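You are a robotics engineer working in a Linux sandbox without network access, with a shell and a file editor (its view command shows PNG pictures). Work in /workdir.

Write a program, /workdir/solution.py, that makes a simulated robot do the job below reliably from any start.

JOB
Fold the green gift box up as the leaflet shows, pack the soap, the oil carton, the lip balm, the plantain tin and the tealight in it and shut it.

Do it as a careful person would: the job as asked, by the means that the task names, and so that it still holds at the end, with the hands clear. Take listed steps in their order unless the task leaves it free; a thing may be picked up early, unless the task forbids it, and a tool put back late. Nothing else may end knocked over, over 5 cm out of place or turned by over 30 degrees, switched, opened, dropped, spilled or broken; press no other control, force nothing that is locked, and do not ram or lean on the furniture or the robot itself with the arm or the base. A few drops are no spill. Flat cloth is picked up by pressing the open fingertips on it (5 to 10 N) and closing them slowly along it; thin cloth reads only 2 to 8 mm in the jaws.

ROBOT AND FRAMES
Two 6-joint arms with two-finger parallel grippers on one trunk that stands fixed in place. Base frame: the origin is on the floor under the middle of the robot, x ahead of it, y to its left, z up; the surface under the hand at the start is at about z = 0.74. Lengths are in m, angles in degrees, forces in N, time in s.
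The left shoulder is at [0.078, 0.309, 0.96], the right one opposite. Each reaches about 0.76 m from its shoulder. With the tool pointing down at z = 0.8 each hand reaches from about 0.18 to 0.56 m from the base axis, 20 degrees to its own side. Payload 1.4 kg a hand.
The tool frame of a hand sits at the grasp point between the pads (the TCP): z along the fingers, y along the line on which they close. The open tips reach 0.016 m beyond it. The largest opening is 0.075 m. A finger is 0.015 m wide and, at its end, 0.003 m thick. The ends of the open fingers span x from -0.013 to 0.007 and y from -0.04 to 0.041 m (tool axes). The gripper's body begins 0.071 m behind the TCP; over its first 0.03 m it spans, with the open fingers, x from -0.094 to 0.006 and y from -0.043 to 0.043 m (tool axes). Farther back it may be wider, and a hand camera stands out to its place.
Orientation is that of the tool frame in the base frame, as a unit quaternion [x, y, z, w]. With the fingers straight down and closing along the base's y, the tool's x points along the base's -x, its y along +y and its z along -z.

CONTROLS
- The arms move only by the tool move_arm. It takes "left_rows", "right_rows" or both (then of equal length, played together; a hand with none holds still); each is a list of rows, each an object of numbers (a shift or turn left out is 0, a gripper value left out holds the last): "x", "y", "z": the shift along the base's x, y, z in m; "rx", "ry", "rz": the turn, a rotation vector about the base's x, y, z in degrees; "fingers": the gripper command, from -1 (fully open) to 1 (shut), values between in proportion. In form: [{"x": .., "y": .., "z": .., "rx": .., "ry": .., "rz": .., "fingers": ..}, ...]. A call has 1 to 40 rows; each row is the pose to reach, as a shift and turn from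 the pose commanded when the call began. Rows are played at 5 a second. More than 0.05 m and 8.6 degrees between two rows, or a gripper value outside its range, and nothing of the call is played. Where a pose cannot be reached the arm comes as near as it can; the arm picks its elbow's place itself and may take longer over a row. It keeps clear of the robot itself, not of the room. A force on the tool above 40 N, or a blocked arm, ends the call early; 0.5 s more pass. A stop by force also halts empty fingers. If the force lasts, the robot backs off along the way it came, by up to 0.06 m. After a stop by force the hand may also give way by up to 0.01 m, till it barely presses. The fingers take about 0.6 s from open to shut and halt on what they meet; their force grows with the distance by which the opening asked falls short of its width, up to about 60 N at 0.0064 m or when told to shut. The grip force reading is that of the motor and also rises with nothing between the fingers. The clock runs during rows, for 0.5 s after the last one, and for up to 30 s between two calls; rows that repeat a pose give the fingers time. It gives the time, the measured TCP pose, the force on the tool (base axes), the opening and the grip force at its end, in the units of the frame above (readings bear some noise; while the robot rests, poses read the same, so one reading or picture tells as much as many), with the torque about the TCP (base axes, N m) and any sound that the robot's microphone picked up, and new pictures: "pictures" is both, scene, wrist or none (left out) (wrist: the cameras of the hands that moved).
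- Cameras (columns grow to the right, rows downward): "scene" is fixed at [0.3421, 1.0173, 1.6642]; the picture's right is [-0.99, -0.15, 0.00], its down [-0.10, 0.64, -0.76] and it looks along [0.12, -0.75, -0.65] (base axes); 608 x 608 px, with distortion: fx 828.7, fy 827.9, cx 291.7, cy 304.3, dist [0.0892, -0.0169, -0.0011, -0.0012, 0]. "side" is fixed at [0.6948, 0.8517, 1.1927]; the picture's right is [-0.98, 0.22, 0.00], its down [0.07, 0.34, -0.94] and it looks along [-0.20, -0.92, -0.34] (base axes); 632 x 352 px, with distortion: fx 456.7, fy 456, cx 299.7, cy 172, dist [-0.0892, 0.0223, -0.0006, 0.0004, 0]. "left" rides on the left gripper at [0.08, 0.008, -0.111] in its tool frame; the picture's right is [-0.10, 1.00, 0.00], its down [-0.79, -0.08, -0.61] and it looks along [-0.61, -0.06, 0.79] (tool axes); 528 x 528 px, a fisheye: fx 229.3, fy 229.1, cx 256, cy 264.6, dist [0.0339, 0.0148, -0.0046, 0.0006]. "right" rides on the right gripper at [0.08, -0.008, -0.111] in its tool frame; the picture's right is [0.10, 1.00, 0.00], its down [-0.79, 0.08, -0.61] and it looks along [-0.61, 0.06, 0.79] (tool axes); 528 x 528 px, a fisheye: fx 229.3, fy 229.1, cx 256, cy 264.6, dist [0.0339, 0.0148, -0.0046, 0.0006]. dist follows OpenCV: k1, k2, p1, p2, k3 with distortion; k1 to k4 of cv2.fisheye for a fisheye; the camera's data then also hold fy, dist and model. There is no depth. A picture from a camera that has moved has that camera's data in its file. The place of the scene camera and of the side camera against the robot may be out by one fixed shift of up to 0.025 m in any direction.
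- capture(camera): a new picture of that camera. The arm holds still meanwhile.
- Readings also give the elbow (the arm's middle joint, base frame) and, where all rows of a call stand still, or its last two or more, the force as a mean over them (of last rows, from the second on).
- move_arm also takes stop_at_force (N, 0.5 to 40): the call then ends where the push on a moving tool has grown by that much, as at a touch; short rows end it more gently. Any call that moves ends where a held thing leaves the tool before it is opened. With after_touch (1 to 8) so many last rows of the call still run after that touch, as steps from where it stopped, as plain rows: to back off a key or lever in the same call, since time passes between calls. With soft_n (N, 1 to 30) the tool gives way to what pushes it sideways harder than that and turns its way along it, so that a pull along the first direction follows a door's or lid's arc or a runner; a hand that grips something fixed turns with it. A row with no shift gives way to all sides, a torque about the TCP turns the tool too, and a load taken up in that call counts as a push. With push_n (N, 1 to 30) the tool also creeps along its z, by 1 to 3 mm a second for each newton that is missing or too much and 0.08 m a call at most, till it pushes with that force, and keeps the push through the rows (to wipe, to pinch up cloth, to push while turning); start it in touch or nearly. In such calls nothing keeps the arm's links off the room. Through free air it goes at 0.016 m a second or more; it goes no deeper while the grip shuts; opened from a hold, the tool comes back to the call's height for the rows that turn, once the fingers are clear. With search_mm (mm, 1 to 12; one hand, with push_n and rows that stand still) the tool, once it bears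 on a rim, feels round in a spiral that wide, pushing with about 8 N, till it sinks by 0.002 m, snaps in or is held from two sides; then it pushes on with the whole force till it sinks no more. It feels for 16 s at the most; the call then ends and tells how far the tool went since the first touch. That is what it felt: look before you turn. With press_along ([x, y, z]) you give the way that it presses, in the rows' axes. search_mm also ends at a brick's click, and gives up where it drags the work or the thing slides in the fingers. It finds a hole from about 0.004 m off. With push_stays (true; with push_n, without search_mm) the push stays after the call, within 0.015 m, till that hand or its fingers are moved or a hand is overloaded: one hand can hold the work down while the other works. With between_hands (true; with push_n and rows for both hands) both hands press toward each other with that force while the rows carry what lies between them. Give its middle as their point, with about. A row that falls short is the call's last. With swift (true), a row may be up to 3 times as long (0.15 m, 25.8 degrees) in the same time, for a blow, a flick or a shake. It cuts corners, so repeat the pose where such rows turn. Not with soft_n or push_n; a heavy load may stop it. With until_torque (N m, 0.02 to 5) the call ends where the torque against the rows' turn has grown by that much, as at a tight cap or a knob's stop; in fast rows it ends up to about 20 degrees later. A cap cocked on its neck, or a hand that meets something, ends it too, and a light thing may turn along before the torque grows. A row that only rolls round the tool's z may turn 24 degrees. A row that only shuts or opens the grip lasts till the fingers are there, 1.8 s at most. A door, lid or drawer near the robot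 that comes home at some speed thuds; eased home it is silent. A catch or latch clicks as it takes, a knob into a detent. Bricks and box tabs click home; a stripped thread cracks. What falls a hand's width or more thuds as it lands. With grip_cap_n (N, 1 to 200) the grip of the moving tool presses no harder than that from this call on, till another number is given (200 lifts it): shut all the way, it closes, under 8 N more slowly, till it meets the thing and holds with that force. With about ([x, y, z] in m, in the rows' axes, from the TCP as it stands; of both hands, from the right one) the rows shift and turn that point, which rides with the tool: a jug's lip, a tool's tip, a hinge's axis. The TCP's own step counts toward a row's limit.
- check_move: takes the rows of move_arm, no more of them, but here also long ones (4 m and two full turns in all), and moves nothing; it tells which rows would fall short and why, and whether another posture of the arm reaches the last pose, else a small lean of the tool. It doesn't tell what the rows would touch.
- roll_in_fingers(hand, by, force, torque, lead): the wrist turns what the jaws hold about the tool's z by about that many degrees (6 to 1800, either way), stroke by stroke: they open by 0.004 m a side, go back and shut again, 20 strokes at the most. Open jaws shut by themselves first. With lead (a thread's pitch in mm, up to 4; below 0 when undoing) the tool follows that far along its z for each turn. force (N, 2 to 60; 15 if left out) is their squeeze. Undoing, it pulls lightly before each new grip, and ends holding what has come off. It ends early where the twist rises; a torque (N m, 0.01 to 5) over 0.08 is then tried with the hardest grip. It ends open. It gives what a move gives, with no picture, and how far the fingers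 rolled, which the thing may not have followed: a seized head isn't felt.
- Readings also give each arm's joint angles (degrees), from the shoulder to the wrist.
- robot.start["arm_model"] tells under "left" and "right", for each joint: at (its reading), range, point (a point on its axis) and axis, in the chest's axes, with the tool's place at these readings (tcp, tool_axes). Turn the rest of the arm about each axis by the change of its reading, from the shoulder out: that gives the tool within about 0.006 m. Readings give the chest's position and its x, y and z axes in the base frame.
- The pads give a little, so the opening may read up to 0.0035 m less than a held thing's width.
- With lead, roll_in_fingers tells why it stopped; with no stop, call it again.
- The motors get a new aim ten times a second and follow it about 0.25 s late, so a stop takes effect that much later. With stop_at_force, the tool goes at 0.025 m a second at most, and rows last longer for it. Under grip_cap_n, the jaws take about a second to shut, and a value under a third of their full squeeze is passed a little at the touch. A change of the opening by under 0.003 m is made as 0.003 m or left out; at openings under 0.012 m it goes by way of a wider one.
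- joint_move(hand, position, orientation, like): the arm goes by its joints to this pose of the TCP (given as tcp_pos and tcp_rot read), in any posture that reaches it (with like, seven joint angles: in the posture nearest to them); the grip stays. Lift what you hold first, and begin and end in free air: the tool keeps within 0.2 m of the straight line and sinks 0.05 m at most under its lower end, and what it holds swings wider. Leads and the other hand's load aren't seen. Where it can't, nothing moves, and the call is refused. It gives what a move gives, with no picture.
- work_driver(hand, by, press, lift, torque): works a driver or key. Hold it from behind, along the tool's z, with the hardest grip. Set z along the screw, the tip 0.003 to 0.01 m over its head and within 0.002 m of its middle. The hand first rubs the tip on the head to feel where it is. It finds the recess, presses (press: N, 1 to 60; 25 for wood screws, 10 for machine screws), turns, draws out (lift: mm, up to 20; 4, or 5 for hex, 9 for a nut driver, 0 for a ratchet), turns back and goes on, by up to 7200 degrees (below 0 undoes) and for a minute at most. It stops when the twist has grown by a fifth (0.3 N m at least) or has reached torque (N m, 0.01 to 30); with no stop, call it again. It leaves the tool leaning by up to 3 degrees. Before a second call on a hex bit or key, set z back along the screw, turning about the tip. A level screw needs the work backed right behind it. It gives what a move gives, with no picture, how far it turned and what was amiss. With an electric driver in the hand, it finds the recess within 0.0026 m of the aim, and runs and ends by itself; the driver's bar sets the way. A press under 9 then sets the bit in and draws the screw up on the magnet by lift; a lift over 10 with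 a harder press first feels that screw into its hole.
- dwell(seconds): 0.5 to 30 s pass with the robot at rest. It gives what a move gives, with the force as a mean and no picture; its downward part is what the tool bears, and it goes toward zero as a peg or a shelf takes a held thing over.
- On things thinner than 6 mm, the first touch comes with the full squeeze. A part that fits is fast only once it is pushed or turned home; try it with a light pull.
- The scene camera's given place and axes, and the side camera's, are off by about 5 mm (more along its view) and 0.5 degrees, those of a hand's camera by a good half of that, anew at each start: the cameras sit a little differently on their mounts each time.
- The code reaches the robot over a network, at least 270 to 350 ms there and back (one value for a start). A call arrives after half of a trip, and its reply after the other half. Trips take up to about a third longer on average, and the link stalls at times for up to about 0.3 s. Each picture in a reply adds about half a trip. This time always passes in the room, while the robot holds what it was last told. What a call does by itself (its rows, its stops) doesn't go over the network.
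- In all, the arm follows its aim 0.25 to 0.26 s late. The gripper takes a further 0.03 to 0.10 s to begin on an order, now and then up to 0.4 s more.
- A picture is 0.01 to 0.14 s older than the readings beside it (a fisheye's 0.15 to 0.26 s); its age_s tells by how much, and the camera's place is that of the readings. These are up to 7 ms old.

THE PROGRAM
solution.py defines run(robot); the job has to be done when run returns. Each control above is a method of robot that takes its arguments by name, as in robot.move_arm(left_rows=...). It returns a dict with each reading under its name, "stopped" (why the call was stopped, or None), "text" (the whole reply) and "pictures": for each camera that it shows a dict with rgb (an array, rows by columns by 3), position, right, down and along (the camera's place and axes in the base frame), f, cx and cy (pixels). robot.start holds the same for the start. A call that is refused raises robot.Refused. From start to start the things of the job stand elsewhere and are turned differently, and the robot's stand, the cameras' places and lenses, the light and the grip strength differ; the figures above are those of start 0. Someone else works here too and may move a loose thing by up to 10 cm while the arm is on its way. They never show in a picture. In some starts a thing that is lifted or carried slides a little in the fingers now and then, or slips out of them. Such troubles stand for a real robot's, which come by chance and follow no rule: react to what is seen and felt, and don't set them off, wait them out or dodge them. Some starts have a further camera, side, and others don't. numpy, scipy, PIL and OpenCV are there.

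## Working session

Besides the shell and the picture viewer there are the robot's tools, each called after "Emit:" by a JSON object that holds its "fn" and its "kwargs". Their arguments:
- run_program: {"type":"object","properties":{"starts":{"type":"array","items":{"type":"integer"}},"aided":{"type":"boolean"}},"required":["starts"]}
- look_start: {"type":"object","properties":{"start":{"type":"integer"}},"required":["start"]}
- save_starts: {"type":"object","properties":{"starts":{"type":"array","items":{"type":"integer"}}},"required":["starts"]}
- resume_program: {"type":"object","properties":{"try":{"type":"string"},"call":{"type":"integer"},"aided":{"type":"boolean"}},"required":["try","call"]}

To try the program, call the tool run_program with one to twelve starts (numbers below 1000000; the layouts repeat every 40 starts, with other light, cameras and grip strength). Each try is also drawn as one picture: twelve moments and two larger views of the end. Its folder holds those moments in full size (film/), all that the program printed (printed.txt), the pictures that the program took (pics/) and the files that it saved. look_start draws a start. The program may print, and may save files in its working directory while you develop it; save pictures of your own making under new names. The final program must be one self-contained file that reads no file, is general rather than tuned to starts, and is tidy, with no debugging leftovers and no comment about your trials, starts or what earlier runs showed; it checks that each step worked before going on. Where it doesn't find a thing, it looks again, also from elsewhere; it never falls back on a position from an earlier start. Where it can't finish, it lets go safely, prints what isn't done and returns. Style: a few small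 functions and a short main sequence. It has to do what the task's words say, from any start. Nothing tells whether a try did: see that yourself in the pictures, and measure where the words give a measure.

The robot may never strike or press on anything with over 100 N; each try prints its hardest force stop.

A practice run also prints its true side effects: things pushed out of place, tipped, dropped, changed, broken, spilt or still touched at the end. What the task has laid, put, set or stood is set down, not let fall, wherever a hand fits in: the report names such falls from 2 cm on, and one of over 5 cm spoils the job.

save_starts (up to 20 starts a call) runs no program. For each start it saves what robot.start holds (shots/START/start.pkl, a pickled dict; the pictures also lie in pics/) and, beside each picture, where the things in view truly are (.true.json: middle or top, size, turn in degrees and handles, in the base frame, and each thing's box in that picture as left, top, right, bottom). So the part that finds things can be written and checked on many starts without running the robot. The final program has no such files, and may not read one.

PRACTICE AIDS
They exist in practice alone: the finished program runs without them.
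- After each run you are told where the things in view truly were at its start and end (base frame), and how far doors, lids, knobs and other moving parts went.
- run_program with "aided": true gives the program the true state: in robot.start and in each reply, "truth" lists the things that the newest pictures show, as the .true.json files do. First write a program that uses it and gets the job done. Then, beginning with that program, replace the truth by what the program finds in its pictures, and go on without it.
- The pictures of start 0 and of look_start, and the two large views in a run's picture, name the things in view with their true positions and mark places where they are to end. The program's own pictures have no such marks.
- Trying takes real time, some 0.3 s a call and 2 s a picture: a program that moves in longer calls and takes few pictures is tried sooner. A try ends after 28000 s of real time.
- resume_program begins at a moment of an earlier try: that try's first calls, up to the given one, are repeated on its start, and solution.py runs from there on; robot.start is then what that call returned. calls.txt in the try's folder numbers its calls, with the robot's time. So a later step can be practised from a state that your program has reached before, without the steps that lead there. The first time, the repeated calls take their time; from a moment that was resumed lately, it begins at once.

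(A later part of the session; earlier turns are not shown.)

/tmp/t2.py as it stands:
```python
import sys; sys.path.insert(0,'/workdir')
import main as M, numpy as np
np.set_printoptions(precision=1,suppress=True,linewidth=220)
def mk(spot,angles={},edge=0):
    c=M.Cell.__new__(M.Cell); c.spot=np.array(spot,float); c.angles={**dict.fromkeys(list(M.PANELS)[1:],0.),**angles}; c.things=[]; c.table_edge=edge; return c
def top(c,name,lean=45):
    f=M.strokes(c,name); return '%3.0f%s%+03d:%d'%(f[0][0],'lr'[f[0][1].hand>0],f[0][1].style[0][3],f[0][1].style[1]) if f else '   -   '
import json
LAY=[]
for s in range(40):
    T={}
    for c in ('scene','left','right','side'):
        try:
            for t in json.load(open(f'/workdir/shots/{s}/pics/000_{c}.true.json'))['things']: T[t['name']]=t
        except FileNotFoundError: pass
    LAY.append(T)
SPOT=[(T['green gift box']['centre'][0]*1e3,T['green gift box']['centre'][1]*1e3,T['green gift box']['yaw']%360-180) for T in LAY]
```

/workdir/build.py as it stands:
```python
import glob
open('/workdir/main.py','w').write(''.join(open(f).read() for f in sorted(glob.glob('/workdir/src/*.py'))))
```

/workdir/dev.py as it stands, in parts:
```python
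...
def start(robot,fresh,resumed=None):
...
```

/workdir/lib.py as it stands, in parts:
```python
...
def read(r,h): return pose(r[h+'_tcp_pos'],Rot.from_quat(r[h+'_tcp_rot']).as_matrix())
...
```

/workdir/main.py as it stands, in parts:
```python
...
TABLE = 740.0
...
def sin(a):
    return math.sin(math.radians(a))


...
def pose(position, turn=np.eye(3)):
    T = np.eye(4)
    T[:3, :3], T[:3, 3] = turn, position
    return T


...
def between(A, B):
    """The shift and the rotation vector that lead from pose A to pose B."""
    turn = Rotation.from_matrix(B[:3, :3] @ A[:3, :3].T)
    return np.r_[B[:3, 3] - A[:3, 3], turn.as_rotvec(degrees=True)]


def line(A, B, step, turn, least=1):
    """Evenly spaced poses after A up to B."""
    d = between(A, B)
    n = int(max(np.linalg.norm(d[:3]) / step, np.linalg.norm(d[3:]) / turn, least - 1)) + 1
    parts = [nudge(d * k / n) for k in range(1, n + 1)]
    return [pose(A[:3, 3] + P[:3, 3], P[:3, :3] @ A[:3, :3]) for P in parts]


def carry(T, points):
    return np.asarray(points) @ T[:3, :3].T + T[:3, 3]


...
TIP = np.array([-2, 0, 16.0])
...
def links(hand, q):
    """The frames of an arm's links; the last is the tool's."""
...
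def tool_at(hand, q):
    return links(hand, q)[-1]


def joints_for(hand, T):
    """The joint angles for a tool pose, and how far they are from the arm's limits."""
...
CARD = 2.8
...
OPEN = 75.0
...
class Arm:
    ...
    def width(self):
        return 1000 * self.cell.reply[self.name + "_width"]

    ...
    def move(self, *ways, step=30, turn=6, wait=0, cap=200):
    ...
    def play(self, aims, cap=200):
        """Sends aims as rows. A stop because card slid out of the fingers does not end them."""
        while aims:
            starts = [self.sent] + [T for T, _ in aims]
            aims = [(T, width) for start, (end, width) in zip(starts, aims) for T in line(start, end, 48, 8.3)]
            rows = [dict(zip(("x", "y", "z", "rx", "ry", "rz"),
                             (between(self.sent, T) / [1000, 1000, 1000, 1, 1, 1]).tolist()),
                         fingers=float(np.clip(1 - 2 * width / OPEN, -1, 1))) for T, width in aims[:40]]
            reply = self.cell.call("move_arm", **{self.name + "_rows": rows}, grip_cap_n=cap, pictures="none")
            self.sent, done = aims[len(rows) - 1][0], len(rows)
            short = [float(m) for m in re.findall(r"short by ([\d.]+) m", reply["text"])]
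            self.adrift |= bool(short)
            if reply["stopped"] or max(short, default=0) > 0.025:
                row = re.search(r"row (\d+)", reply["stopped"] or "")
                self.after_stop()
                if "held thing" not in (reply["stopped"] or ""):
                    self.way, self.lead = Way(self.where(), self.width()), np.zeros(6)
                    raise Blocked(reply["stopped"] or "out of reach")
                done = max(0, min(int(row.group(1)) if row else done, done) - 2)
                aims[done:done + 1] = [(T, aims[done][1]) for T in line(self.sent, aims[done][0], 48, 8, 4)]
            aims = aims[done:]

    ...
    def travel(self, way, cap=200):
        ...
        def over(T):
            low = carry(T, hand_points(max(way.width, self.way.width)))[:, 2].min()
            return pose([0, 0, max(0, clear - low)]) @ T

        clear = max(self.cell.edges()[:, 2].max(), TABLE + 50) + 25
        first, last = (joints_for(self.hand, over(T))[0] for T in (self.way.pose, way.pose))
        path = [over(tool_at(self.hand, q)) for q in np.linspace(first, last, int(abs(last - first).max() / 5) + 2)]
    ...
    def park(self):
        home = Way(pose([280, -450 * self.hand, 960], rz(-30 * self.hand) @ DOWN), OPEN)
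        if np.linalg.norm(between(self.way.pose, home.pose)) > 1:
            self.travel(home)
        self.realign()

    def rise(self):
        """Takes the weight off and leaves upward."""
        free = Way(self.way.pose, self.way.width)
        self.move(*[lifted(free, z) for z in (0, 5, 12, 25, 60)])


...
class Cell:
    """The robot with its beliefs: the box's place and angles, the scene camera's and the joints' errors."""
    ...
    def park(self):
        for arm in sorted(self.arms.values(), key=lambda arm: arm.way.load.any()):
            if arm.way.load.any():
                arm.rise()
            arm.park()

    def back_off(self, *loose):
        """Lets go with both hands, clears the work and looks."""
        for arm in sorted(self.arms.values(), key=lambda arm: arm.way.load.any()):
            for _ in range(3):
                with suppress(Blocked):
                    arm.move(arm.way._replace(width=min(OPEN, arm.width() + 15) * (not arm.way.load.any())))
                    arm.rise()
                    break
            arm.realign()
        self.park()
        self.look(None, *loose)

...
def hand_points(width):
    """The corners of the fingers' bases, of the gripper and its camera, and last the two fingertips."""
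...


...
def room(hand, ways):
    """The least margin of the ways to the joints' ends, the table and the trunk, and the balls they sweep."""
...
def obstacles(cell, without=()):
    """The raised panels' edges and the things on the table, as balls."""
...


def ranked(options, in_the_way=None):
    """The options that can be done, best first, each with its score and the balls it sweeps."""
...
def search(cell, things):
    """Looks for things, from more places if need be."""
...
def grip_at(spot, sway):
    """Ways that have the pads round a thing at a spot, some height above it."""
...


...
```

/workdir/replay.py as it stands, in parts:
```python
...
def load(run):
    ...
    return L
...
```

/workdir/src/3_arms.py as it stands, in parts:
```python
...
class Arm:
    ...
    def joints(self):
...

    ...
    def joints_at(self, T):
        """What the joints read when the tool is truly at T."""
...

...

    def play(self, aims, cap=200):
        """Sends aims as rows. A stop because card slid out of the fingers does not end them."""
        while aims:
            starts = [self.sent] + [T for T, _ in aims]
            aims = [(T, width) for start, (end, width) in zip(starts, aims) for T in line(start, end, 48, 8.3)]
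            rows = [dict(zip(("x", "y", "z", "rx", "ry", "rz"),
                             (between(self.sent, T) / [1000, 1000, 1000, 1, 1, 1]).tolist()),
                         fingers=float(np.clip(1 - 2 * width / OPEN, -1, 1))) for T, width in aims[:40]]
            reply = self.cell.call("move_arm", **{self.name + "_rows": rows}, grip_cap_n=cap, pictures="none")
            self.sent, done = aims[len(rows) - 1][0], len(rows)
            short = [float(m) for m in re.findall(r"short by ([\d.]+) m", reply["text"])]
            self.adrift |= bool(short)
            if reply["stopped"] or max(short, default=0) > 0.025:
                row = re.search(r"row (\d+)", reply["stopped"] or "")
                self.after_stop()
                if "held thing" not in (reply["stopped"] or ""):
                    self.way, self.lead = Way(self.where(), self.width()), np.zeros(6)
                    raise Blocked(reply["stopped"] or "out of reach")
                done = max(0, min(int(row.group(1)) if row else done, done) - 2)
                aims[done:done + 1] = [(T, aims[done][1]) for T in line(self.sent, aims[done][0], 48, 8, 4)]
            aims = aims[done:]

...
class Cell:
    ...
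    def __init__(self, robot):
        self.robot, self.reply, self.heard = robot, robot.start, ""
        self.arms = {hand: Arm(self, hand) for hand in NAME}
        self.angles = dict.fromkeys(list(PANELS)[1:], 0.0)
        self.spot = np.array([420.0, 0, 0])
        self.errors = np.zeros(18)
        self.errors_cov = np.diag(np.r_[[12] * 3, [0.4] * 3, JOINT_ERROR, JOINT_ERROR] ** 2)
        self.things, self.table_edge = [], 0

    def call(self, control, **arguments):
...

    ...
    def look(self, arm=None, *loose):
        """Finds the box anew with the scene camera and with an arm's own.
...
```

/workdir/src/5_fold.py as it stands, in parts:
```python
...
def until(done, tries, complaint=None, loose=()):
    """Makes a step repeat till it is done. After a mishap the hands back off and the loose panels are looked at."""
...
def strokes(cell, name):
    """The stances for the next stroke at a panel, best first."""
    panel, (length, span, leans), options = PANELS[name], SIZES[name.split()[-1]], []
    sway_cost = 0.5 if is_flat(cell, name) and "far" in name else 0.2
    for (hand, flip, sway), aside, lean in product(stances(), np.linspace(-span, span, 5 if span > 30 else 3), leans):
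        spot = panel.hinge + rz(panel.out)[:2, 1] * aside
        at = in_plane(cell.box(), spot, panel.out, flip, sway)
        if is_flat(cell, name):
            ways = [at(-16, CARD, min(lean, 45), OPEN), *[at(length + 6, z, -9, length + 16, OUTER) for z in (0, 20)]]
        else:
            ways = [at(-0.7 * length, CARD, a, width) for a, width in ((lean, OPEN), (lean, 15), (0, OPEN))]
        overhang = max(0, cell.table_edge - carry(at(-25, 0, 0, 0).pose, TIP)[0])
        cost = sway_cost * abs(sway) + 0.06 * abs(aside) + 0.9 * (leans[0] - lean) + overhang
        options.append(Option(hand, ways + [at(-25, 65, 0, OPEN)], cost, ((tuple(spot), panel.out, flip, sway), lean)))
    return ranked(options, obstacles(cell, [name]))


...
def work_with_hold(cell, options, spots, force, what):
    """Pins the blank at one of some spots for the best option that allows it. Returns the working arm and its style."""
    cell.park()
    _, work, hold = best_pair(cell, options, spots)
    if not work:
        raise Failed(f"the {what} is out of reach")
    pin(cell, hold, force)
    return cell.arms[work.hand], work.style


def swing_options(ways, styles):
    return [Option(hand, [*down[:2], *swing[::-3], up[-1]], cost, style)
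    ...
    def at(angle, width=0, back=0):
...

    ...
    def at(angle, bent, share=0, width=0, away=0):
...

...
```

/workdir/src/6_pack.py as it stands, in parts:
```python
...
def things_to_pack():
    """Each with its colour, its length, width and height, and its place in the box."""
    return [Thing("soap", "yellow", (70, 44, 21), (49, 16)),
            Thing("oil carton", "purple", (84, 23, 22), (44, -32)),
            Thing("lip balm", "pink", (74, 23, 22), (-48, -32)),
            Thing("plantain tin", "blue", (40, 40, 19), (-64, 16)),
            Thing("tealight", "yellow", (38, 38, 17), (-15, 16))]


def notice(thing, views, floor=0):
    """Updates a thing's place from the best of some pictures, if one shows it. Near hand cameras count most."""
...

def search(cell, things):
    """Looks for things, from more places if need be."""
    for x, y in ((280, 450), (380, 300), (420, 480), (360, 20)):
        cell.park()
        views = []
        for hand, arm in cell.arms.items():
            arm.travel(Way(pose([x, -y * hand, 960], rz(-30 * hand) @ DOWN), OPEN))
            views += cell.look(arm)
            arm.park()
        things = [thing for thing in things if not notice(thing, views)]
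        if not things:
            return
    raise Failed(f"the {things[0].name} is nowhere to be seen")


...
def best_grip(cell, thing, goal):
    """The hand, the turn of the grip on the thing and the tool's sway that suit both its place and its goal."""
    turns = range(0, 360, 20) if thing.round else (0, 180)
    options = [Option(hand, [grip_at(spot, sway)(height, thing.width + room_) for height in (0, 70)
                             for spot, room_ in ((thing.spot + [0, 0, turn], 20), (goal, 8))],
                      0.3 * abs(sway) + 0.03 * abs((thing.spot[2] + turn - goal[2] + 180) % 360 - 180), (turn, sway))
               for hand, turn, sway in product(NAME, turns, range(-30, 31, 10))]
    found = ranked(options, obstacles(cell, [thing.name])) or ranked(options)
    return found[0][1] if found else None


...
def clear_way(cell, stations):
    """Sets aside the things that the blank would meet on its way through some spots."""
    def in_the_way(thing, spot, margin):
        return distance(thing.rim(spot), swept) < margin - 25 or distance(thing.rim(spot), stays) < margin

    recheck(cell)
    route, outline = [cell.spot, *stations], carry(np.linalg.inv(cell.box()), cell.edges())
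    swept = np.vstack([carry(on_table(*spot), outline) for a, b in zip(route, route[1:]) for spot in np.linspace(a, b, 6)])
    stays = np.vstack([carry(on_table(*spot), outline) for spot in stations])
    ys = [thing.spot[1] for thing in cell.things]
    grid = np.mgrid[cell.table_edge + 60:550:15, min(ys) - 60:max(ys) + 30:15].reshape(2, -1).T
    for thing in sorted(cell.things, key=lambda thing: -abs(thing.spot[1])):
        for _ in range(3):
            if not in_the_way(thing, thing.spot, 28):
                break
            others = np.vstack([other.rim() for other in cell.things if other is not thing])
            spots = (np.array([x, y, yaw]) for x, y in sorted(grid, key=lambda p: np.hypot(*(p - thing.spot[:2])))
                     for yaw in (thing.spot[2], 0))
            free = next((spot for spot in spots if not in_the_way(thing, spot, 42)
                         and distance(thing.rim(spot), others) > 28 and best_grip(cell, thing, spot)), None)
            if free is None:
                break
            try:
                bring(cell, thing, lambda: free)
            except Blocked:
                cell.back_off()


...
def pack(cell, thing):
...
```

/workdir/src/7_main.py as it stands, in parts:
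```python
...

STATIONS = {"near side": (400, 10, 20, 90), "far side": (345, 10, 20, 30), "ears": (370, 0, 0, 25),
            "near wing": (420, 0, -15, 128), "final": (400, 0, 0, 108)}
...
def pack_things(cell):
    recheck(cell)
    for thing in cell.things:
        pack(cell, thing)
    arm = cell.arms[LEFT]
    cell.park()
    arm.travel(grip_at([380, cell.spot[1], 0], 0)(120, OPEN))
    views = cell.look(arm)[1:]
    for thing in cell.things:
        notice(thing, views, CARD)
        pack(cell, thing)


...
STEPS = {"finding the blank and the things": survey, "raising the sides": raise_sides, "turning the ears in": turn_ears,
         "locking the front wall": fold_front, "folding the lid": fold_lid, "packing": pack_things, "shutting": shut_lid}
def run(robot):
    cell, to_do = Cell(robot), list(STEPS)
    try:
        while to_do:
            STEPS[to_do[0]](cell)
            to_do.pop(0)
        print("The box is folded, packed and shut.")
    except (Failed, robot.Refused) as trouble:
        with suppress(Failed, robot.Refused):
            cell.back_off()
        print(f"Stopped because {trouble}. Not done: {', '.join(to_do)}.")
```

```bash
cd /workdir; python3 - <<'E'
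import re
def sub(f,a,b):
    s=open('src/'+f).read(); assert s.count(a)==1,(f,a,s.count(a)); open('src/'+f,'w').write(s.replace(a,b))
sub('3_arms.py','''        """Sends aims as rows. A stop because card slid out of the fingers does not end them."""
        while aims:
''','''        """Sends aims as rows. After a stop because card slid out of the fingers they go on, each time further ahead."""
        again = 2
        while aims:
''')
sub('3_arms.py','''                done = max(0, min(int(row.group(1)) if row else done, done) - 2)
                aims[done:done + 1] = [(T, aims[done][1]) for T in line(self.sent, aims[done][0], 48, 8, 4)]
''','''                done, again = max(0, min(int(row.group(1)) if row else done, done) - again), again - 1
                aims[done:done + 1] = [(T, width) for end, width in aims[done:done + 1]
                                       for T in line(self.sent, end, 48, 8, 4)]
''')
sub('3_arms.py','''            low = carry(T, hand_points(max(way.width, self.way.width)))[:, 2].min()
            return pose([0, 0, max(0, clear - low)]) @ T

        clear = max(self.cell.edges()[:, 2].max(), TABLE + 50) + 25
''','''            points = carry(T, hand_points(max(way.width, self.way.width)))
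            apart = np.linalg.norm(points[:, None, :2] - edges[:, :2], axis=2)
            clear = np.maximum((edges[:, 2] - np.maximum(apart - 70, 0)).max(1), TABLE + 50) + 25
            return pose([0, 0, max(0, *(clear - points[:, 2]))]) @ T

        edges = self.cell.edges()[::2]
''')
sub('3_arms.py','''            for _ in range(3):
                with suppress(Blocked):
                    arm.move(arm.way._replace(width=min(OPEN, arm.width() + 15) * (not arm.way.load.any())))
                    arm.rise()
                    break
''','''            for _ in range(3 * (arm.way.pose[2, 3] < TABLE + 170)):
                with suppress(Blocked):
                    arm.move(arm.way._replace(width=min(OPEN, arm.width() + 15) * (not arm.way.load.any())))
                    arm.rise()
                    break
''')
E
python3 build.py
cat > exp.py <<'E'
import main as M, numpy as np, pickle
def go(robot):
    c=M.Cell(robot); c.park(); a=c.arms[M.LEFT]; rng=np.random.default_rng(0); out=[]
    while len(out)<500:
        far=len(out)>=400
        spot=[rng.uniform(440,600) if far else rng.uniform(160,300),rng.uniform(60,480),rng.uniform(0,360)]; sway=rng.choice(range(-30,31,10))
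        ways=[M.grip_at(spot,sway)(h,60) for h in (70,0)]
        m=M.room(M.LEFT,ways)[0]
        if m<(0 if far else -25) or min(M.joints_for(M.LEFT,w.pose)[1] for w in ways)<0: continue
        q0,q1=(M.joints_for(M.LEFT,T)[0] for T in (a.sent,ways[0].pose))
        path=[M.tool_at(M.LEFT,q) for q in np.linspace(q0,q1,16)[1:]]+M.line(ways[0].pose,ways[1].pose,12,5)
        rows=[dict(zip(("x","y","z","rx","ry","rz"),(M.between(a.sent,T)/[1000,1000,1000,1,1,1]).tolist())) for T in path]
        try: t=robot.check_move(left_rows=rows)['text']
        except robot.Refused as e: t='REF '+str(e)
        out.append((spot,sway,m,path,t))
    pickle.dump(out,open('probe.pkl','wb'))
E
cat > solution.py <<'E'
import sys; sys.path.insert(0,'/workdir')
import exp
def run(robot): exp.go(robot)
E
python3 - <<'E'
exec(open('/tmp/t2.py').read())
A={'near side':82,'far side':82,'near front ear':82,'far front ear':82,'near back ear':82,'far back ear':82}
for ang in (0,20):
  for psi in (-10,0,10):
    print(ang,psi,' | '.join(top(mk((x,0,psi),{**A,'top':ang}),'top') for x in range(370,461,15)))
E
```

```text
0 -10  26l-10:55 |  26l-10:55 |  26l-10:55 |  26l-10:55 |  26l-10:55 |  25l-10:55 |  25l-10:55
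0 0  25l-10:55 |  22l-10:55 |  21l-20:55 |  21l-20:55 |  21l-20:55 |  21l-20:55 |  21l-20:55
0 10  21l-20:55 |  21l-20:55 |  21l-20:55 |  18l-20:55 |  15l-20:55 |  14l-30:55 |  14l-30:55
20 -10  15l-10:46 |  15l-10:46 |  11l-10:46 |  10l-20:46 |  10l-20:46 |  10l-20:46 |  10l-20:46
20 0  13r-10:55 |  10l-20:46 |  10l-20:46 |  10l-20:46 |   9l-20:46 |   5l-20:46 |   3l-30:55
20 10  15r-10:46 |  15r-10:46 |  13r-10:55 |  10r-20:46 |  10r-20:46 |  10r-20:46 |   8r-20:55
```

Emit:
{"fn": "run_program", "kwargs": {"starts": [3]}}

```text
start 3: the program ran to its end; ended at 167 s after 502 calls; force stops 0; side effects: none; picture: runs/090_start3/film.png
truly, at the start (base frame, m): green gift box middle [0.477, 0.001, 0.741], turned 172.0 degrees; soap middle [0.408, 0.374, 0.75], turned 77.0 degrees; green gift box inside top [0.477, -0.001, 0.743], turned 172.0 degrees; oil carton middle [0.396, -0.38, 0.751], turned -65.0 degrees; lip balm middle [0.394, -0.317, 0.751], turned -94.0 degrees; plantain tin middle [0.339, 0.295, 0.749], turned -113.0 degrees; tealight middle [0.486, 0.3, 0.748], turned -102.0 degrees; green gift box right back ear middle [0.34, -0.071, 0.741], turned to 0.0 degrees (shut 90.0, open 0.0); green gift box right lid wing middle [0.337, -0.161, 0.741], turned to 0.0 degrees (shut 90.0, open 0.0); green gift box right side middle [0.353, 0.019, 0.741], turned to 0.0 degrees (shut 90.0, open 0.0); green gift box back wall middle [0.464, -0.089, 0.741], turned to -0.0 degrees (shut 90.0, open 0.0); green gift box right front ear middle [0.366, 0.11, 0.741], turned to -0.0 degrees (shut 90.0, open 0.0); green gift box lid middle [0.452, -0.175, 0.741], turned to -0.0 degrees (shut 90.0, open 0.0); green gift box lid flap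 middle [0.44, -0.255, 0.741], turned to 0.0 degrees (shut 90.0, open 0.0); green gift box front wall middle [0.491, 0.091, 0.741], turned to -0.0 degrees (shut 90.0, open 0.0); green gift box wall top middle [0.495, 0.119, 0.741], turned to -0.0 degrees (shut 90.0, open 0.0)
truly, at the end (base frame, m): green gift box middle [0.477, 0.001, 0.741], turned 172.0 degrees; soap middle [0.408, 0.374, 0.75], turned 77.0 degrees; green gift box inside top [0.477, -0.001, 0.743], turned 172.0 degrees; oil carton middle [0.396, -0.38, 0.751], turned -65.0 degrees; lip balm middle [0.394, -0.317, 0.751], turned -94.0 degrees; plantain tin middle [0.339, 0.295, 0.749], turned -113.0 degrees; tealight middle [0.486, 0.3, 0.748], turned -102.0 degrees; green gift box lid flap middle [0.44, -0.255, 0.741], turned to 0.0 degrees (shut 90.0, open 0.0); green gift box right lid wing middle [0.337, -0.161, 0.741], turned to 0.0 degrees (shut 90.0, open 0.0); green gift box lid middle [0.452, -0.175, 0.741], turned to -0.0 degrees (shut 90.0, open 0.0); green gift box right front ear middle [0.366, 0.11, 0.741], turned to -0.0 degrees (shut 90.0, open 0.0); green gift box inner wall middle [0.499, 0.146, 0.741], turned to -0.0 degrees (shut 90.0, open 0.0); desk fan middle [0.441, 0.825, 1.099], turned -176.0 degrees; green gift box wall top middle [0.495, 0.119, 0.741], turned to -0.0 degrees (shut 90.0, open 0.0); green gift box right back ear middle [0.34, -0.071, 0.741], turned to 0.0 degrees (shut 90.0, open 0.0); green gift box left lid wing middle [0.566, -0.194, 0.741], turned to 0.0 degrees (shut 90.0, open 0.0)
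truly, parts that move: green gift box right back ear turns from 90 (shut) to 0 (open) degrees: 0 at the start, 0 to 0 on the way, 0 at the end; green gift box right lid wing turns from 90 (shut) to 0 (open) degrees: 0 at the start, 0 to 0 on the way, 0 at the end; green gift box right side turns from 90 (shut) to 0 (open) degrees: 0 at the start, 0 to 0 on the way, 0 at the end; green gift box back wall turns from 90 (shut) to 0 (open) degrees: -0 at the start, -0 to -0 on the way, -0 at the end; green gift box right front ear turns from 90 (shut) to 0 (open) degrees: -0 at the start, -0 to -0 on the way, -0 at the end; green gift box lid turns from 90 (shut) to 0 (open) degrees: -0 at the start, -0 to -0 on the way, -0 at the end; green gift box lid flap turns from 90 (shut) to 0 (open) degrees: 0 at the start, 0 to 0 on the way, 0 at the end; green gift box front wall turns from 90 (shut) to 0 (open) degrees: -0 at the start, -0 to -0 on the way, -0 at the end
```

```bash
cd /workdir; cat > /tmp/pb.py <<'E'
import sys; sys.path.insert(0,'/workdir')
import main as M, numpy as np, pickle, re, collections
np.set_printoptions(precision=0,suppress=True,linewidth=200)
D=pickle.load(open('/workdir/runs/090_start3/probe.pkl','rb'))
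rows=[]
for spot,sway,m,path,t in D:
    g=re.search(r'\(row (\d+): ([^;)]*)',t); k=int(g.group(1))-1 if g else None
    rows.append((spot,sway,m,path,k,g.group(2)[:45] if g else 'ok'))
print(collections.Counter((r[5],r[0][0]>400,r[2]>0) for r in rows))
print([t for *_,t in D if 'row' in t][0][:500])
for r in [r for r in rows if r[2]>0 and r[4] is not None][:30]:
    T=r[3][r[4]]; q,res=M.joints_for(M.LEFT,T); F=M.links(M.LEFT,q)
    print(np.array(r[0]),r[1],'m%.0f'%r[2],r[4],r[5][10:30],'q',q,'tcp',T[:3,3],'wrist',F[4][:3,3],'pitch',F[3][:3,3])
E
python3 /tmp/pb.py
```

```text
Counter({('ok', False, np.True_): 236, ('ok', True, np.True_): 100, ("the arm would meet the robot's body", False, np.False_): 85, ("the arm would meet the robot's body", False, np.True_): 51, ('ok', False, np.False_): 24, ('joint 6 at its end (1 is at the shoulder', False, np.True_): 2, ('joint 6 at its end (1 is at the shoulder', False, np.False_): 2})
left hand would fall short: row 19, 20, 21 (row 19: the arm would meet the robot's body; short by 0.009 m and 0.0 degrees; no clear posture reaches the last pose from here; it does with the tool turned by [6.0, 14.0, 0.0] degrees about the base axes)
[256. 333. 248.] 10 m17 15 uld meet the robot's q [  11.   -7.  155.   31.  100. -101.] tcp [256. 334. 818.] wrist [229. 267. 974.] pitch [ 227.  267. 1048.]
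[192. 322.  30.] 30 m14 14 uld meet the robot's q [-19.  23. 129.  57.  85.   9.] tcp [194. 323. 829.] wrist [299. 384. 951.] pitch [ 333.  396. 1015.]
[223. 394.  83.] 20 m20 16 uld meet the robot's q [-48.  21. 131.  44.  79.  34.] tcp [223. 395. 806.] wrist [235. 493. 947.] pitch [ 249.  508. 1018.]
[224. 273. 284.] -20 m2 15 uld meet the robot's q [  3. -15. 156.  33.  71. -72.] tcp [223. 278. 816.] wrist [219. 293. 987.] pitch [ 212.  293. 1061.]
[242.  77. 256.] 10 m15 15 uld meet the robot's q [ 61.  27. 112.  48.  97. -43.] tcp [242.  77. 818.] wrist [225.   7. 974.] pitch [ 229.   -1. 1047.]
[197. 409.  62.] 30 m12 13 uld meet the robot's q [-47.  28. 118.  62.  83.  11.] tcp [204. 416. 835.] wrist [261. 518. 961.] pitch [ 284.  543. 1026.]
[221. 275.  70.] -20 m2 14 uld meet the robot's q [ 16. -16. 153.  41. 110.  86.] tcp [219. 271. 828.] wrist [214. 256. 999.] pitch [ 212.  257. 1073.]
[191. 178. 334.] 30 m13 15 uld meet the robot's q [ 36.  32. 117.  60.  85.   8.] tcp [193. 177. 817.] wrist [302. 124. 939.] pitch [ 331.  102. 1004.]
[228. 358. 114.] -20 m10 16 uld meet the robot's q [-13.  -4. 151.  37. 110. 102.] tcp [230. 353. 805.] wrist [236. 339. 976.] pitch [ 241.  340. 1050.]
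[259. 157.  52.] -30 m7 16 uld meet the robot's q [ 47.  12. 136.  38. 120. 101.] tcp [256. 152. 804.] wrist [228. 117. 970.] pitch [ 232.  112. 1043.]
[253. 375.  59.] -20 m14 19 uld meet the robot's q [-18.   3. 158.   4. 103.  40.] tcp [251. 371. 770.] wrist [243. 358. 941.] pitch [ 224.  352. 1012.]
[225. 153. 272.] 20 m19 16 uld meet the robot's q [ 55.  27. 121.  49. 101. -31.] tcp [225. 153. 806.] wrist [229.  54. 947.] pitch [ 241.   37. 1018.]
[226. 405.  62.] -10 m9 16 uld meet the robot's q [-34.  -2. 149.  24.  95.  28.] tcp [225. 402. 805.] wrist [231. 415. 977.] pitch [ 222.  409. 1050.]
[269. 260.  47.] -30 m9 16 uld meet the robot's q [ 24.  -4. 154.  20. 118.  68.] tcp [265. 256. 804.] wrist [235. 223. 970.] pitch [ 222.  228. 1042.]
[211. 220.  88.] 10 m4 14 uld meet the robot's q [  3. -14. 156.  38.  80.  91.] tcp [211. 219. 829.] wrist [214. 292. 985.] pitch [ 214.  292. 1059.]
[267. 419.  48.] -20 m17 19 uld meet the robot's q [-28.   8. 152.   1.  97.  18.] tcp [264. 415. 770.] wrist [253. 404. 941.] pitch [ 232.  393. 1011.]
[232. 226. 284.] -20 m4 16 uld meet the robot's q [ 18.  -9. 156.  22.  73. -56.] tcp [231. 230. 805.] wrist [227. 245. 976.] pitch [ 214.  250. 1048.]
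[226. 197. 264.] -20 m9 17 uld meet the robot's q [ 26.  -3. 154.  21.  71. -68.] tcp [226. 201. 793.] wrist [228. 217. 964.] pitch [ 219.  221. 1038.]
[227. 291. 106.] 0 m6 15 uld meet the robot's q [-11. -12. 155.  37.  90.  94.] tcp [228. 289. 817.] wrist [216. 331. 984.] pitch [ 216.  331. 1058.]
[223. 397. 300.] -10 m2 16 uld meet the robot's q [-27.  -3. 150.  32.  80. -87.] tcp [222. 400. 805.] wrist [229. 387. 977.] pitch [ 228.  387. 1051.]
[231. 219.  92.] 30 m15 14 uld meet the robot's q [-14.   1. 155.  31.  61.  76.] tcp [230. 222. 829.] wrist [225. 343. 951.] pitch [ 234.  345. 1024.]
[221. 415.  96.] 20 m1 15 uld meet the robot's q [-55.  19. 131.  46.  77.  39.] tcp [221. 416. 818.] wrist [211. 514. 959.] pitch [ 222.  530. 1030.]
[233. 372.  97.] 30 m9 15 uld meet the robot's q [-51.  22. 132.  47.  69.  42.] tcp [232. 375. 817.] wrist [219. 495. 939.] pitch [ 236.  517. 1008.]
[207. 203. 297.] 30 m18 15 uld meet the robot's q [ 46.  30. 120.  58.  99. -15.] tcp [208. 201. 817.] wrist [263.  93. 939.] pitch [ 288.   68. 1004.]
[216. 110. 294.] 0 m12 15 uld meet the robot's q [ 53.  15. 127.  38.  90. -13.] tcp [215. 112. 817.] wrist [233.  72. 984.] pitch [ 233.   72. 1058.]
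[266. 285. 242.] 10 m22 17 uld meet the robot's q [ 24.   3. 153.  23. 100. -93.] tcp [266. 286. 794.] wrist [233. 222. 950.] pitch [ 232.  222. 1024.]
[225. 214.  86.] -10 m16 16 uld meet the robot's q [ 24.  -4. 151.  36.  99. 110.] tcp [225. 211. 805.] wrist [226. 225. 977.] pitch [ 230.  224. 1050.]
[238.  83. 198.] -10 m10 14  its end (1 is at th q [  53.   12.  127.   45.   81. -109.] tcp [241.  84. 829.] wrist [ 228.   80. 1000.] pitch [ 230.   76. 1074.]
[235. 346.  55.] -10 m7 20 uld meet the robot's q [-17.   7. 157.   8.  96.  38.] tcp [233. 343. 759.] wrist [241. 355. 930.] pitch [ 231.  352. 1003.]
[237. 320. 292.] -30 m8 16 uld meet the robot's q [-23.  -5. 155.  31.  60. -91.] tcp [235. 325. 804.] wrist [218. 367. 970.] pitch [ 219.  367. 1044.]
```

```bash
cd /workdir; cat >> /tmp/pb.py <<'E'
print('-----')
def pts(T,w=75):
    return M.carry(T,M.hand_points(w))
hit=[r[3][r[4]] for r in rows if 'body' in r[5]]; free=[T for r in rows if r[0][0]<400 for T in r[3][11:(r[4] if r[4] is not None else 99)]]
import cv2
im=np.full((700,1300,3),255,np.uint8)
def near(T):
    P=pts(T); return P[P[:,0].argmin()]
for L,col in ((free,(0,160,0)),(hit,(0,0,255))):
    for T in L:
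        p=near(T)
        cv2.circle(im,(int(p[1]*1.2)+20,int(p[0]*2)),2,col,-1)
        cv2.circle(im,(int((p[2]-700)*1.5)+750,int(p[0]*2)),2,col,-1)
for x in range(50,350,50): cv2.line(im,(0,2*x),(1300,2*x),(200,200,200)); cv2.putText(im,str(x),(0,2*x),0,.4,(0,0,0))
for y in range(0,600,100): cv2.putText(im,'y%d'%y,(int(y*1.2)+20,690),0,.4,(0,0,0))
for z in range(700,1100,100): cv2.putText(im,'z%d'%z,(int((z-700)*1.5)+750,690),0,.4,(0,0,0))
cv2.imwrite('/workdir/v/body.png',im)
E
python3 /tmp/pb.py | sed -n '/-----/,$p'
```

```text
-----
```

View /workdir/v/body.png

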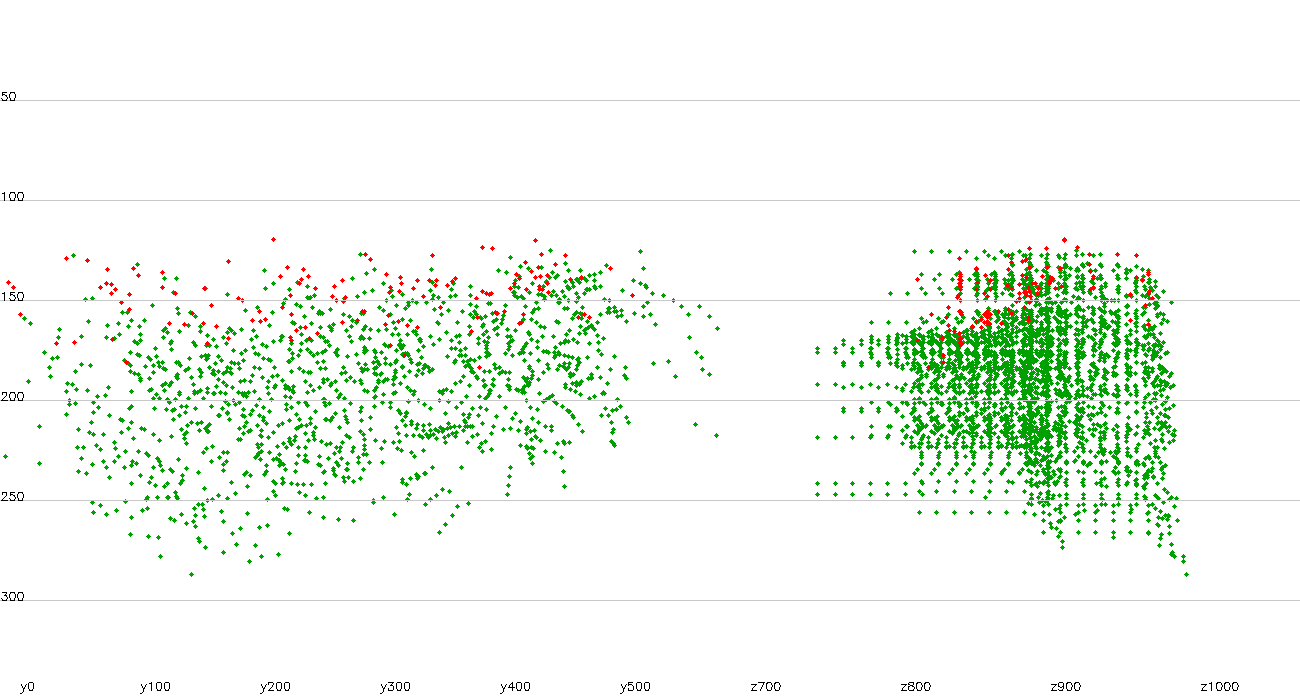

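```bash
cd /workdir; cat >> /tmp/pb.py <<'E'
H,Fr=np.array(hit),np.array(free)
from scipy.optimize import differential_evolution as de
def g(Ts,p):
    out=[]
    for c in ([p[0],0,p[1]],[p[4],0,p[5]]):
        P=Ts[:,:3,:3]@np.array(c)+Ts[:,:3,3]
        out.append(np.hypot(np.maximum(P[:,0]-p[7],0),np.maximum(P[:,2]-p[3],0)))
    return np.minimum(out[0]-p[2],out[1]-p[6])
f=lambda p:np.abs(g(H,p)+3).mean()+20*np.maximum(-g(Fr,p),0).mean()
r=de(f,[(-100,50),(-150,0),(20,150),(700,1100),(-100,100),(-150,20),(10,150),(0,150)],seed=0,maxiter=300,tol=1e-4)
print(r.x,r.fun,np.percentile(g(H,r.x),[0,10,50,90,97,100]),np.percentile(g(Fr,r.x),[0,1,5]))
for c in ([-44,0,-60],[-44,0,-80],[-30,0,-60],[-44,0,-40]):
    x=lambda Ts:(Ts[:,:3,:3]@np.array(c)+Ts[:,:3,3])[:,0]
    print(c,np.percentile(x(H),[0,10,50,90,97,100]),np.percentile(x(Fr),[0,1,5,25]))
E
python3 /tmp/pb.py | sed -n '/-----/,$p'
```

```text
-----
[ -22.  -69.   72.  876.   22. -145.   60.  150.] 11.422538938900974 [-18.  -9.   1.  11.  19.  29.] [-27.  -7.   9.]
[-44, 0, -60] [185. 207. 228. 272. 288. 298.] [189. 211. 233. 257.]
[-44, 0, -80] [192. 208. 227. 267. 280. 292.] [193. 214. 233. 258.]
[-30, 0, -60] [197. 209. 225. 262. 275. 286.] [197. 215. 231. 254.]
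[-44, 0, -40] [179. 204. 228. 277. 294. 305.] [186. 209. 232. 257.]
```

```bash
cd /workdir; cat > /tmp/sub.py <<'E'
def sub(f,a,b):
    s=open('/workdir/src/'+f).read(); assert s.count(a)==1,(f,a,s.count(a)); open('/workdir/src/'+f,'w').write(s.replace(a,b))
E
python3 - <<'E'
exec(open('/tmp/sub.py').read())
sub('5_fold.py','''        overhang = max(0, cell.table_edge - carry(at(-25, 0, 0, 0).pose, TIP)[0])
''','''        overhang = max(0, cell.table_edge + 20 * abs(sin(panel.out)) - carry(at(-25, 0, 0, 0).pose, TIP)[0])
''')
sub('7_main.py','"ears": (370, 0, 0, 25)','"ears": (370, 0, 0, 28)')
sub('3_arms.py','''            rows = [dict(zip(("x", "y", "z", "rx", "ry", "rz"),
                             (between(self.sent, T) / [1000, 1000, 1000, 1, 1, 1]).tolist()),
                         fingers=float(np.clip(1 - 2 * width / OPEN, -1, 1))) for T, width in aims[:40]]
''','''            rows = [self.row(*aim) for aim in aims[:40]]
''')
sub('3_arms.py','''    def play(self, aims, cap=200):
''','''    def row(self, T, width):
        six = between(self.sent, T) / [1000, 1000, 1000, 1, 1, 1]
        fingers = np.clip(1 - 2 * width / OPEN, -1, 1)
        return dict(zip(("x", "y", "z", "rx", "ry", "rz", "fingers"), map(float, (*six, fingers))))

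    def meets_body(self, way):
        """Whether the robot would keep off a way as too near itself."""
        path = np.linspace(self.joints(), self.joints_at(pose([-8, 0, 0]) @ way.pose), 12)[1:]
        rows = [self.row(tool_at(self.hand, q), OPEN) for q in path]
        return "body" in self.cell.call("check_move", **{self.name + "_rows": rows})["text"]

    def play(self, aims, cap=200):
''')
sub('6_pack.py','''    """The hand, the turn of the grip on the thing and the tool's sway that suit both its place and its goal."""''','''    """The hand, the turn of the grip and the tool's sway that suit both a thing's place and its goal, or None."""''')
sub('6_pack.py','''    found = ranked(options, obstacles(cell, [thing.name])) or ranked(options)
    return found[0][1] if found else None
''','''    found = ranked(options, obstacles(cell, [thing.name])) + ranked(options)
    return next((option for _, option, _ in found[:80]
                 if not any(way.pose[0, 3] < 320 and cell.arms[option.hand].meets_body(way) for way in option.ways[::2])), None)
''')
sub('6_pack.py','''    cell.park()
    views, moved = cell.look(), []
    for thing in cell.things:
        before = thing.spot
        if notice(thing, views) and np.linalg.norm((thing.spot - before)[:2]) > 20:
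            moved.append(thing)
        thing.spot = before
    if moved:
''','''    cell.park()
    views = cell.look()
    moved = [thing for thing in cell.things if has_moved(thing, views)]
    if moved:
''')
sub('6_pack.py','''def search(cell, things):
''','''def has_moved(thing, views, floor=0):
    """Like notice, for pictures from afar: a small change is put down to them, and the place is kept."""
    before = thing.spot
    if notice(thing, views, floor) and np.linalg.norm((thing.spot - before)[:2]) < 18:
        thing.spot = before
    return thing.spot is not before


def search(cell, things):
''')
sub('6_pack.py','(44, -32))','(42, -32))')
sub('6_pack.py','(-48, -32))','(-46, -32))')
sub('6_pack.py','np.mgrid[cell.table_edge + 60:550:15','np.mgrid[max(cell.table_edge + 60, 280):550:15')
sub('7_main.py','''        notice(thing, views, CARD)
        pack(cell, thing)
''','''        if has_moved(thing, views, CARD):
            pack(cell, thing)
''')
sub('7_main.py','''def run(robot):
    cell, to_do = Cell(robot), list(STEPS)
    try:
        while to_do:
            STEPS[to_do[0]](cell)
            to_do.pop(0)
        print''','''@until(lambda cell, name: name in cell.done, 3, "the hands are held up time and again")
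def carry_out(cell, name):
    STEPS[name](cell)
    cell.done.append(name)


def run(robot):
    cell = Cell(robot)
    try:
        for name in STEPS:
            carry_out(cell, name)
        print''')
sub('7_main.py','''        print(f"Stopped because {trouble}. Not done: {', '.join(to_do)}.")''','''        print(f"Stopped because {trouble}. Not done: {', '.join(name for name in STEPS if name not in cell.done)}.")''')
sub('3_arms.py','self.things, self.table_edge = [], 0','self.things, self.table_edge, self.done = [], 0, []')
E
python3 build.py; cat src/2_vision.py | sed -n '/^def patches/,$p'
for d in runs/08[3-9]_*; do echo -n "$(( ${d##*start} % 40 )):${d:5:3}:$(grep -c 'packed and shut' $d/printed.txt) "; done | tr ' ' '\n' | sort -n | awk -F: '{a[$1]=a[$1] $3} END{for(i=0;i<40;i++) printf "%d:%s ", i, a[i]}'
```

```text
def patches(picture, colour):
    """The convex outlines of the patches of a colour."""
    hue = -np.diff(np.log(picture.rgb + 8), axis=2)
    hue -= np.median(hue[(hue[..., 0] > 0.15) & (hue[..., 1] > 0.2) & (picture.value > 70)], axis=0)
    nearest = np.argmin([((hue - centre) ** 2).sum(2) for centre in COLOURS.values()], axis=0)
    mask = np.uint8((nearest == list(COLOURS).index(colour)) & (picture.value > 35))
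    for clean in (cv2.MORPH_OPEN, cv2.MORPH_DILATE):
        mask = cv2.morphologyEx(mask, clean, np.ones((3, 3), np.uint8))
    outlines = cv2.findContours(mask, cv2.RETR_EXTERNAL, cv2.CHAIN_APPROX_SIMPLE)[0]
    return [cv2.convexHull(np.float32(outline)) for outline in outlines if cv2.contourArea(outline) > 70]


class Thing:
    """Something to pack: a carton, or a round thing if it is as long as wide. Its yaw is that of its length."""

    def __init__(self, name, colour, size, slot):
        self.name, self.colour, self.slot = name, colour, slot
        self.length, self.width, self.height = size
        self.round, self.spot = self.length == self.width, None
        shape = np.array([(cos(a), sin(a)) for a in range(0, 360, 15)])
        self.outline = (shape if self.round else np.clip(shape * 2 ** 0.5, -1, 1)) * size[:2] / 2

    def rim(self, spot=None, height=None):
        level = np.full(len(self.outline), self.height if height is None else height)
        return carry(on_table(*(self.spot if spot is None else spot)), np.c_[self.outline, level])

    def sightings(self, picture, camera, floor=0):
        """Where the patches of its colour would put it, each with how well its outline fits there."""
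        def fit(x):
            levels = [self.height] if self.round else [0, self.height]
            solid = np.concatenate([self.rim(x[:3], floor + level) for level in levels])
            hull = cv2.convexHull(np.float32(picture.project(carry(view, solid))))
            hull = np.float32(hull + (hull - hull.mean(0)) * x[3] / 100)
            shared = cv2.intersectConvexConvex(hull, patch)[0]
            return shared / (cv2.contourArea(hull) + cv2.contourArea(patch) - shared) - (x[3] / 50) ** 2

        view, found = np.linalg.inv(camera), []
        for patch in patches(picture, self.colour):
            ray = camera[:3, :3] @ picture.rays(np.array(cv2.minAreaRect(patch)[0]))
            level = TABLE + floor + self.height * (1 if self.round else 0.5)
            x, y, _ = camera[:3, 3] + ray * (level - camera[2, 3]) / ray[2]
            if ray[2] < -0.4 and 150 < x < 750 and abs(y) < 750:
                best = max((np.array([x, y, yaw, 0]) for yaw in range(-90, 90, 10)), key=fit)
                for step in (4, 4, 2, 2, 2, 1, 1, 1, 0.5, 0.5):
                    best = max(best + step * np.r_[np.zeros((1, 4)), np.eye(4), -np.eye(4)], key=fit)
                found.append((fit(best), best[:3]))
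        return found


0: 1:1 2: 3: 4: 5: 6: 7: 8: 9:001 10:01 11: 12:0 13: 14: 15:00 16: 17:01 18: 19: 20:01 21: 22:01 23:00 24:0 25:0 26: 27: 28:10 29:01 30:10 31: 32:1 33:0 34:0000 35: 36:1 37: 38: 39:01 
```

```bash
cd /workdir; cat > solution.py <<'E'
import sys; sys.path.insert(0,'/workdir')
import dev, main as M, numpy as np
def run(robot): dev.start(robot,M.run,None)
E
python3 -c "import main"
```

```text
(no output)
```

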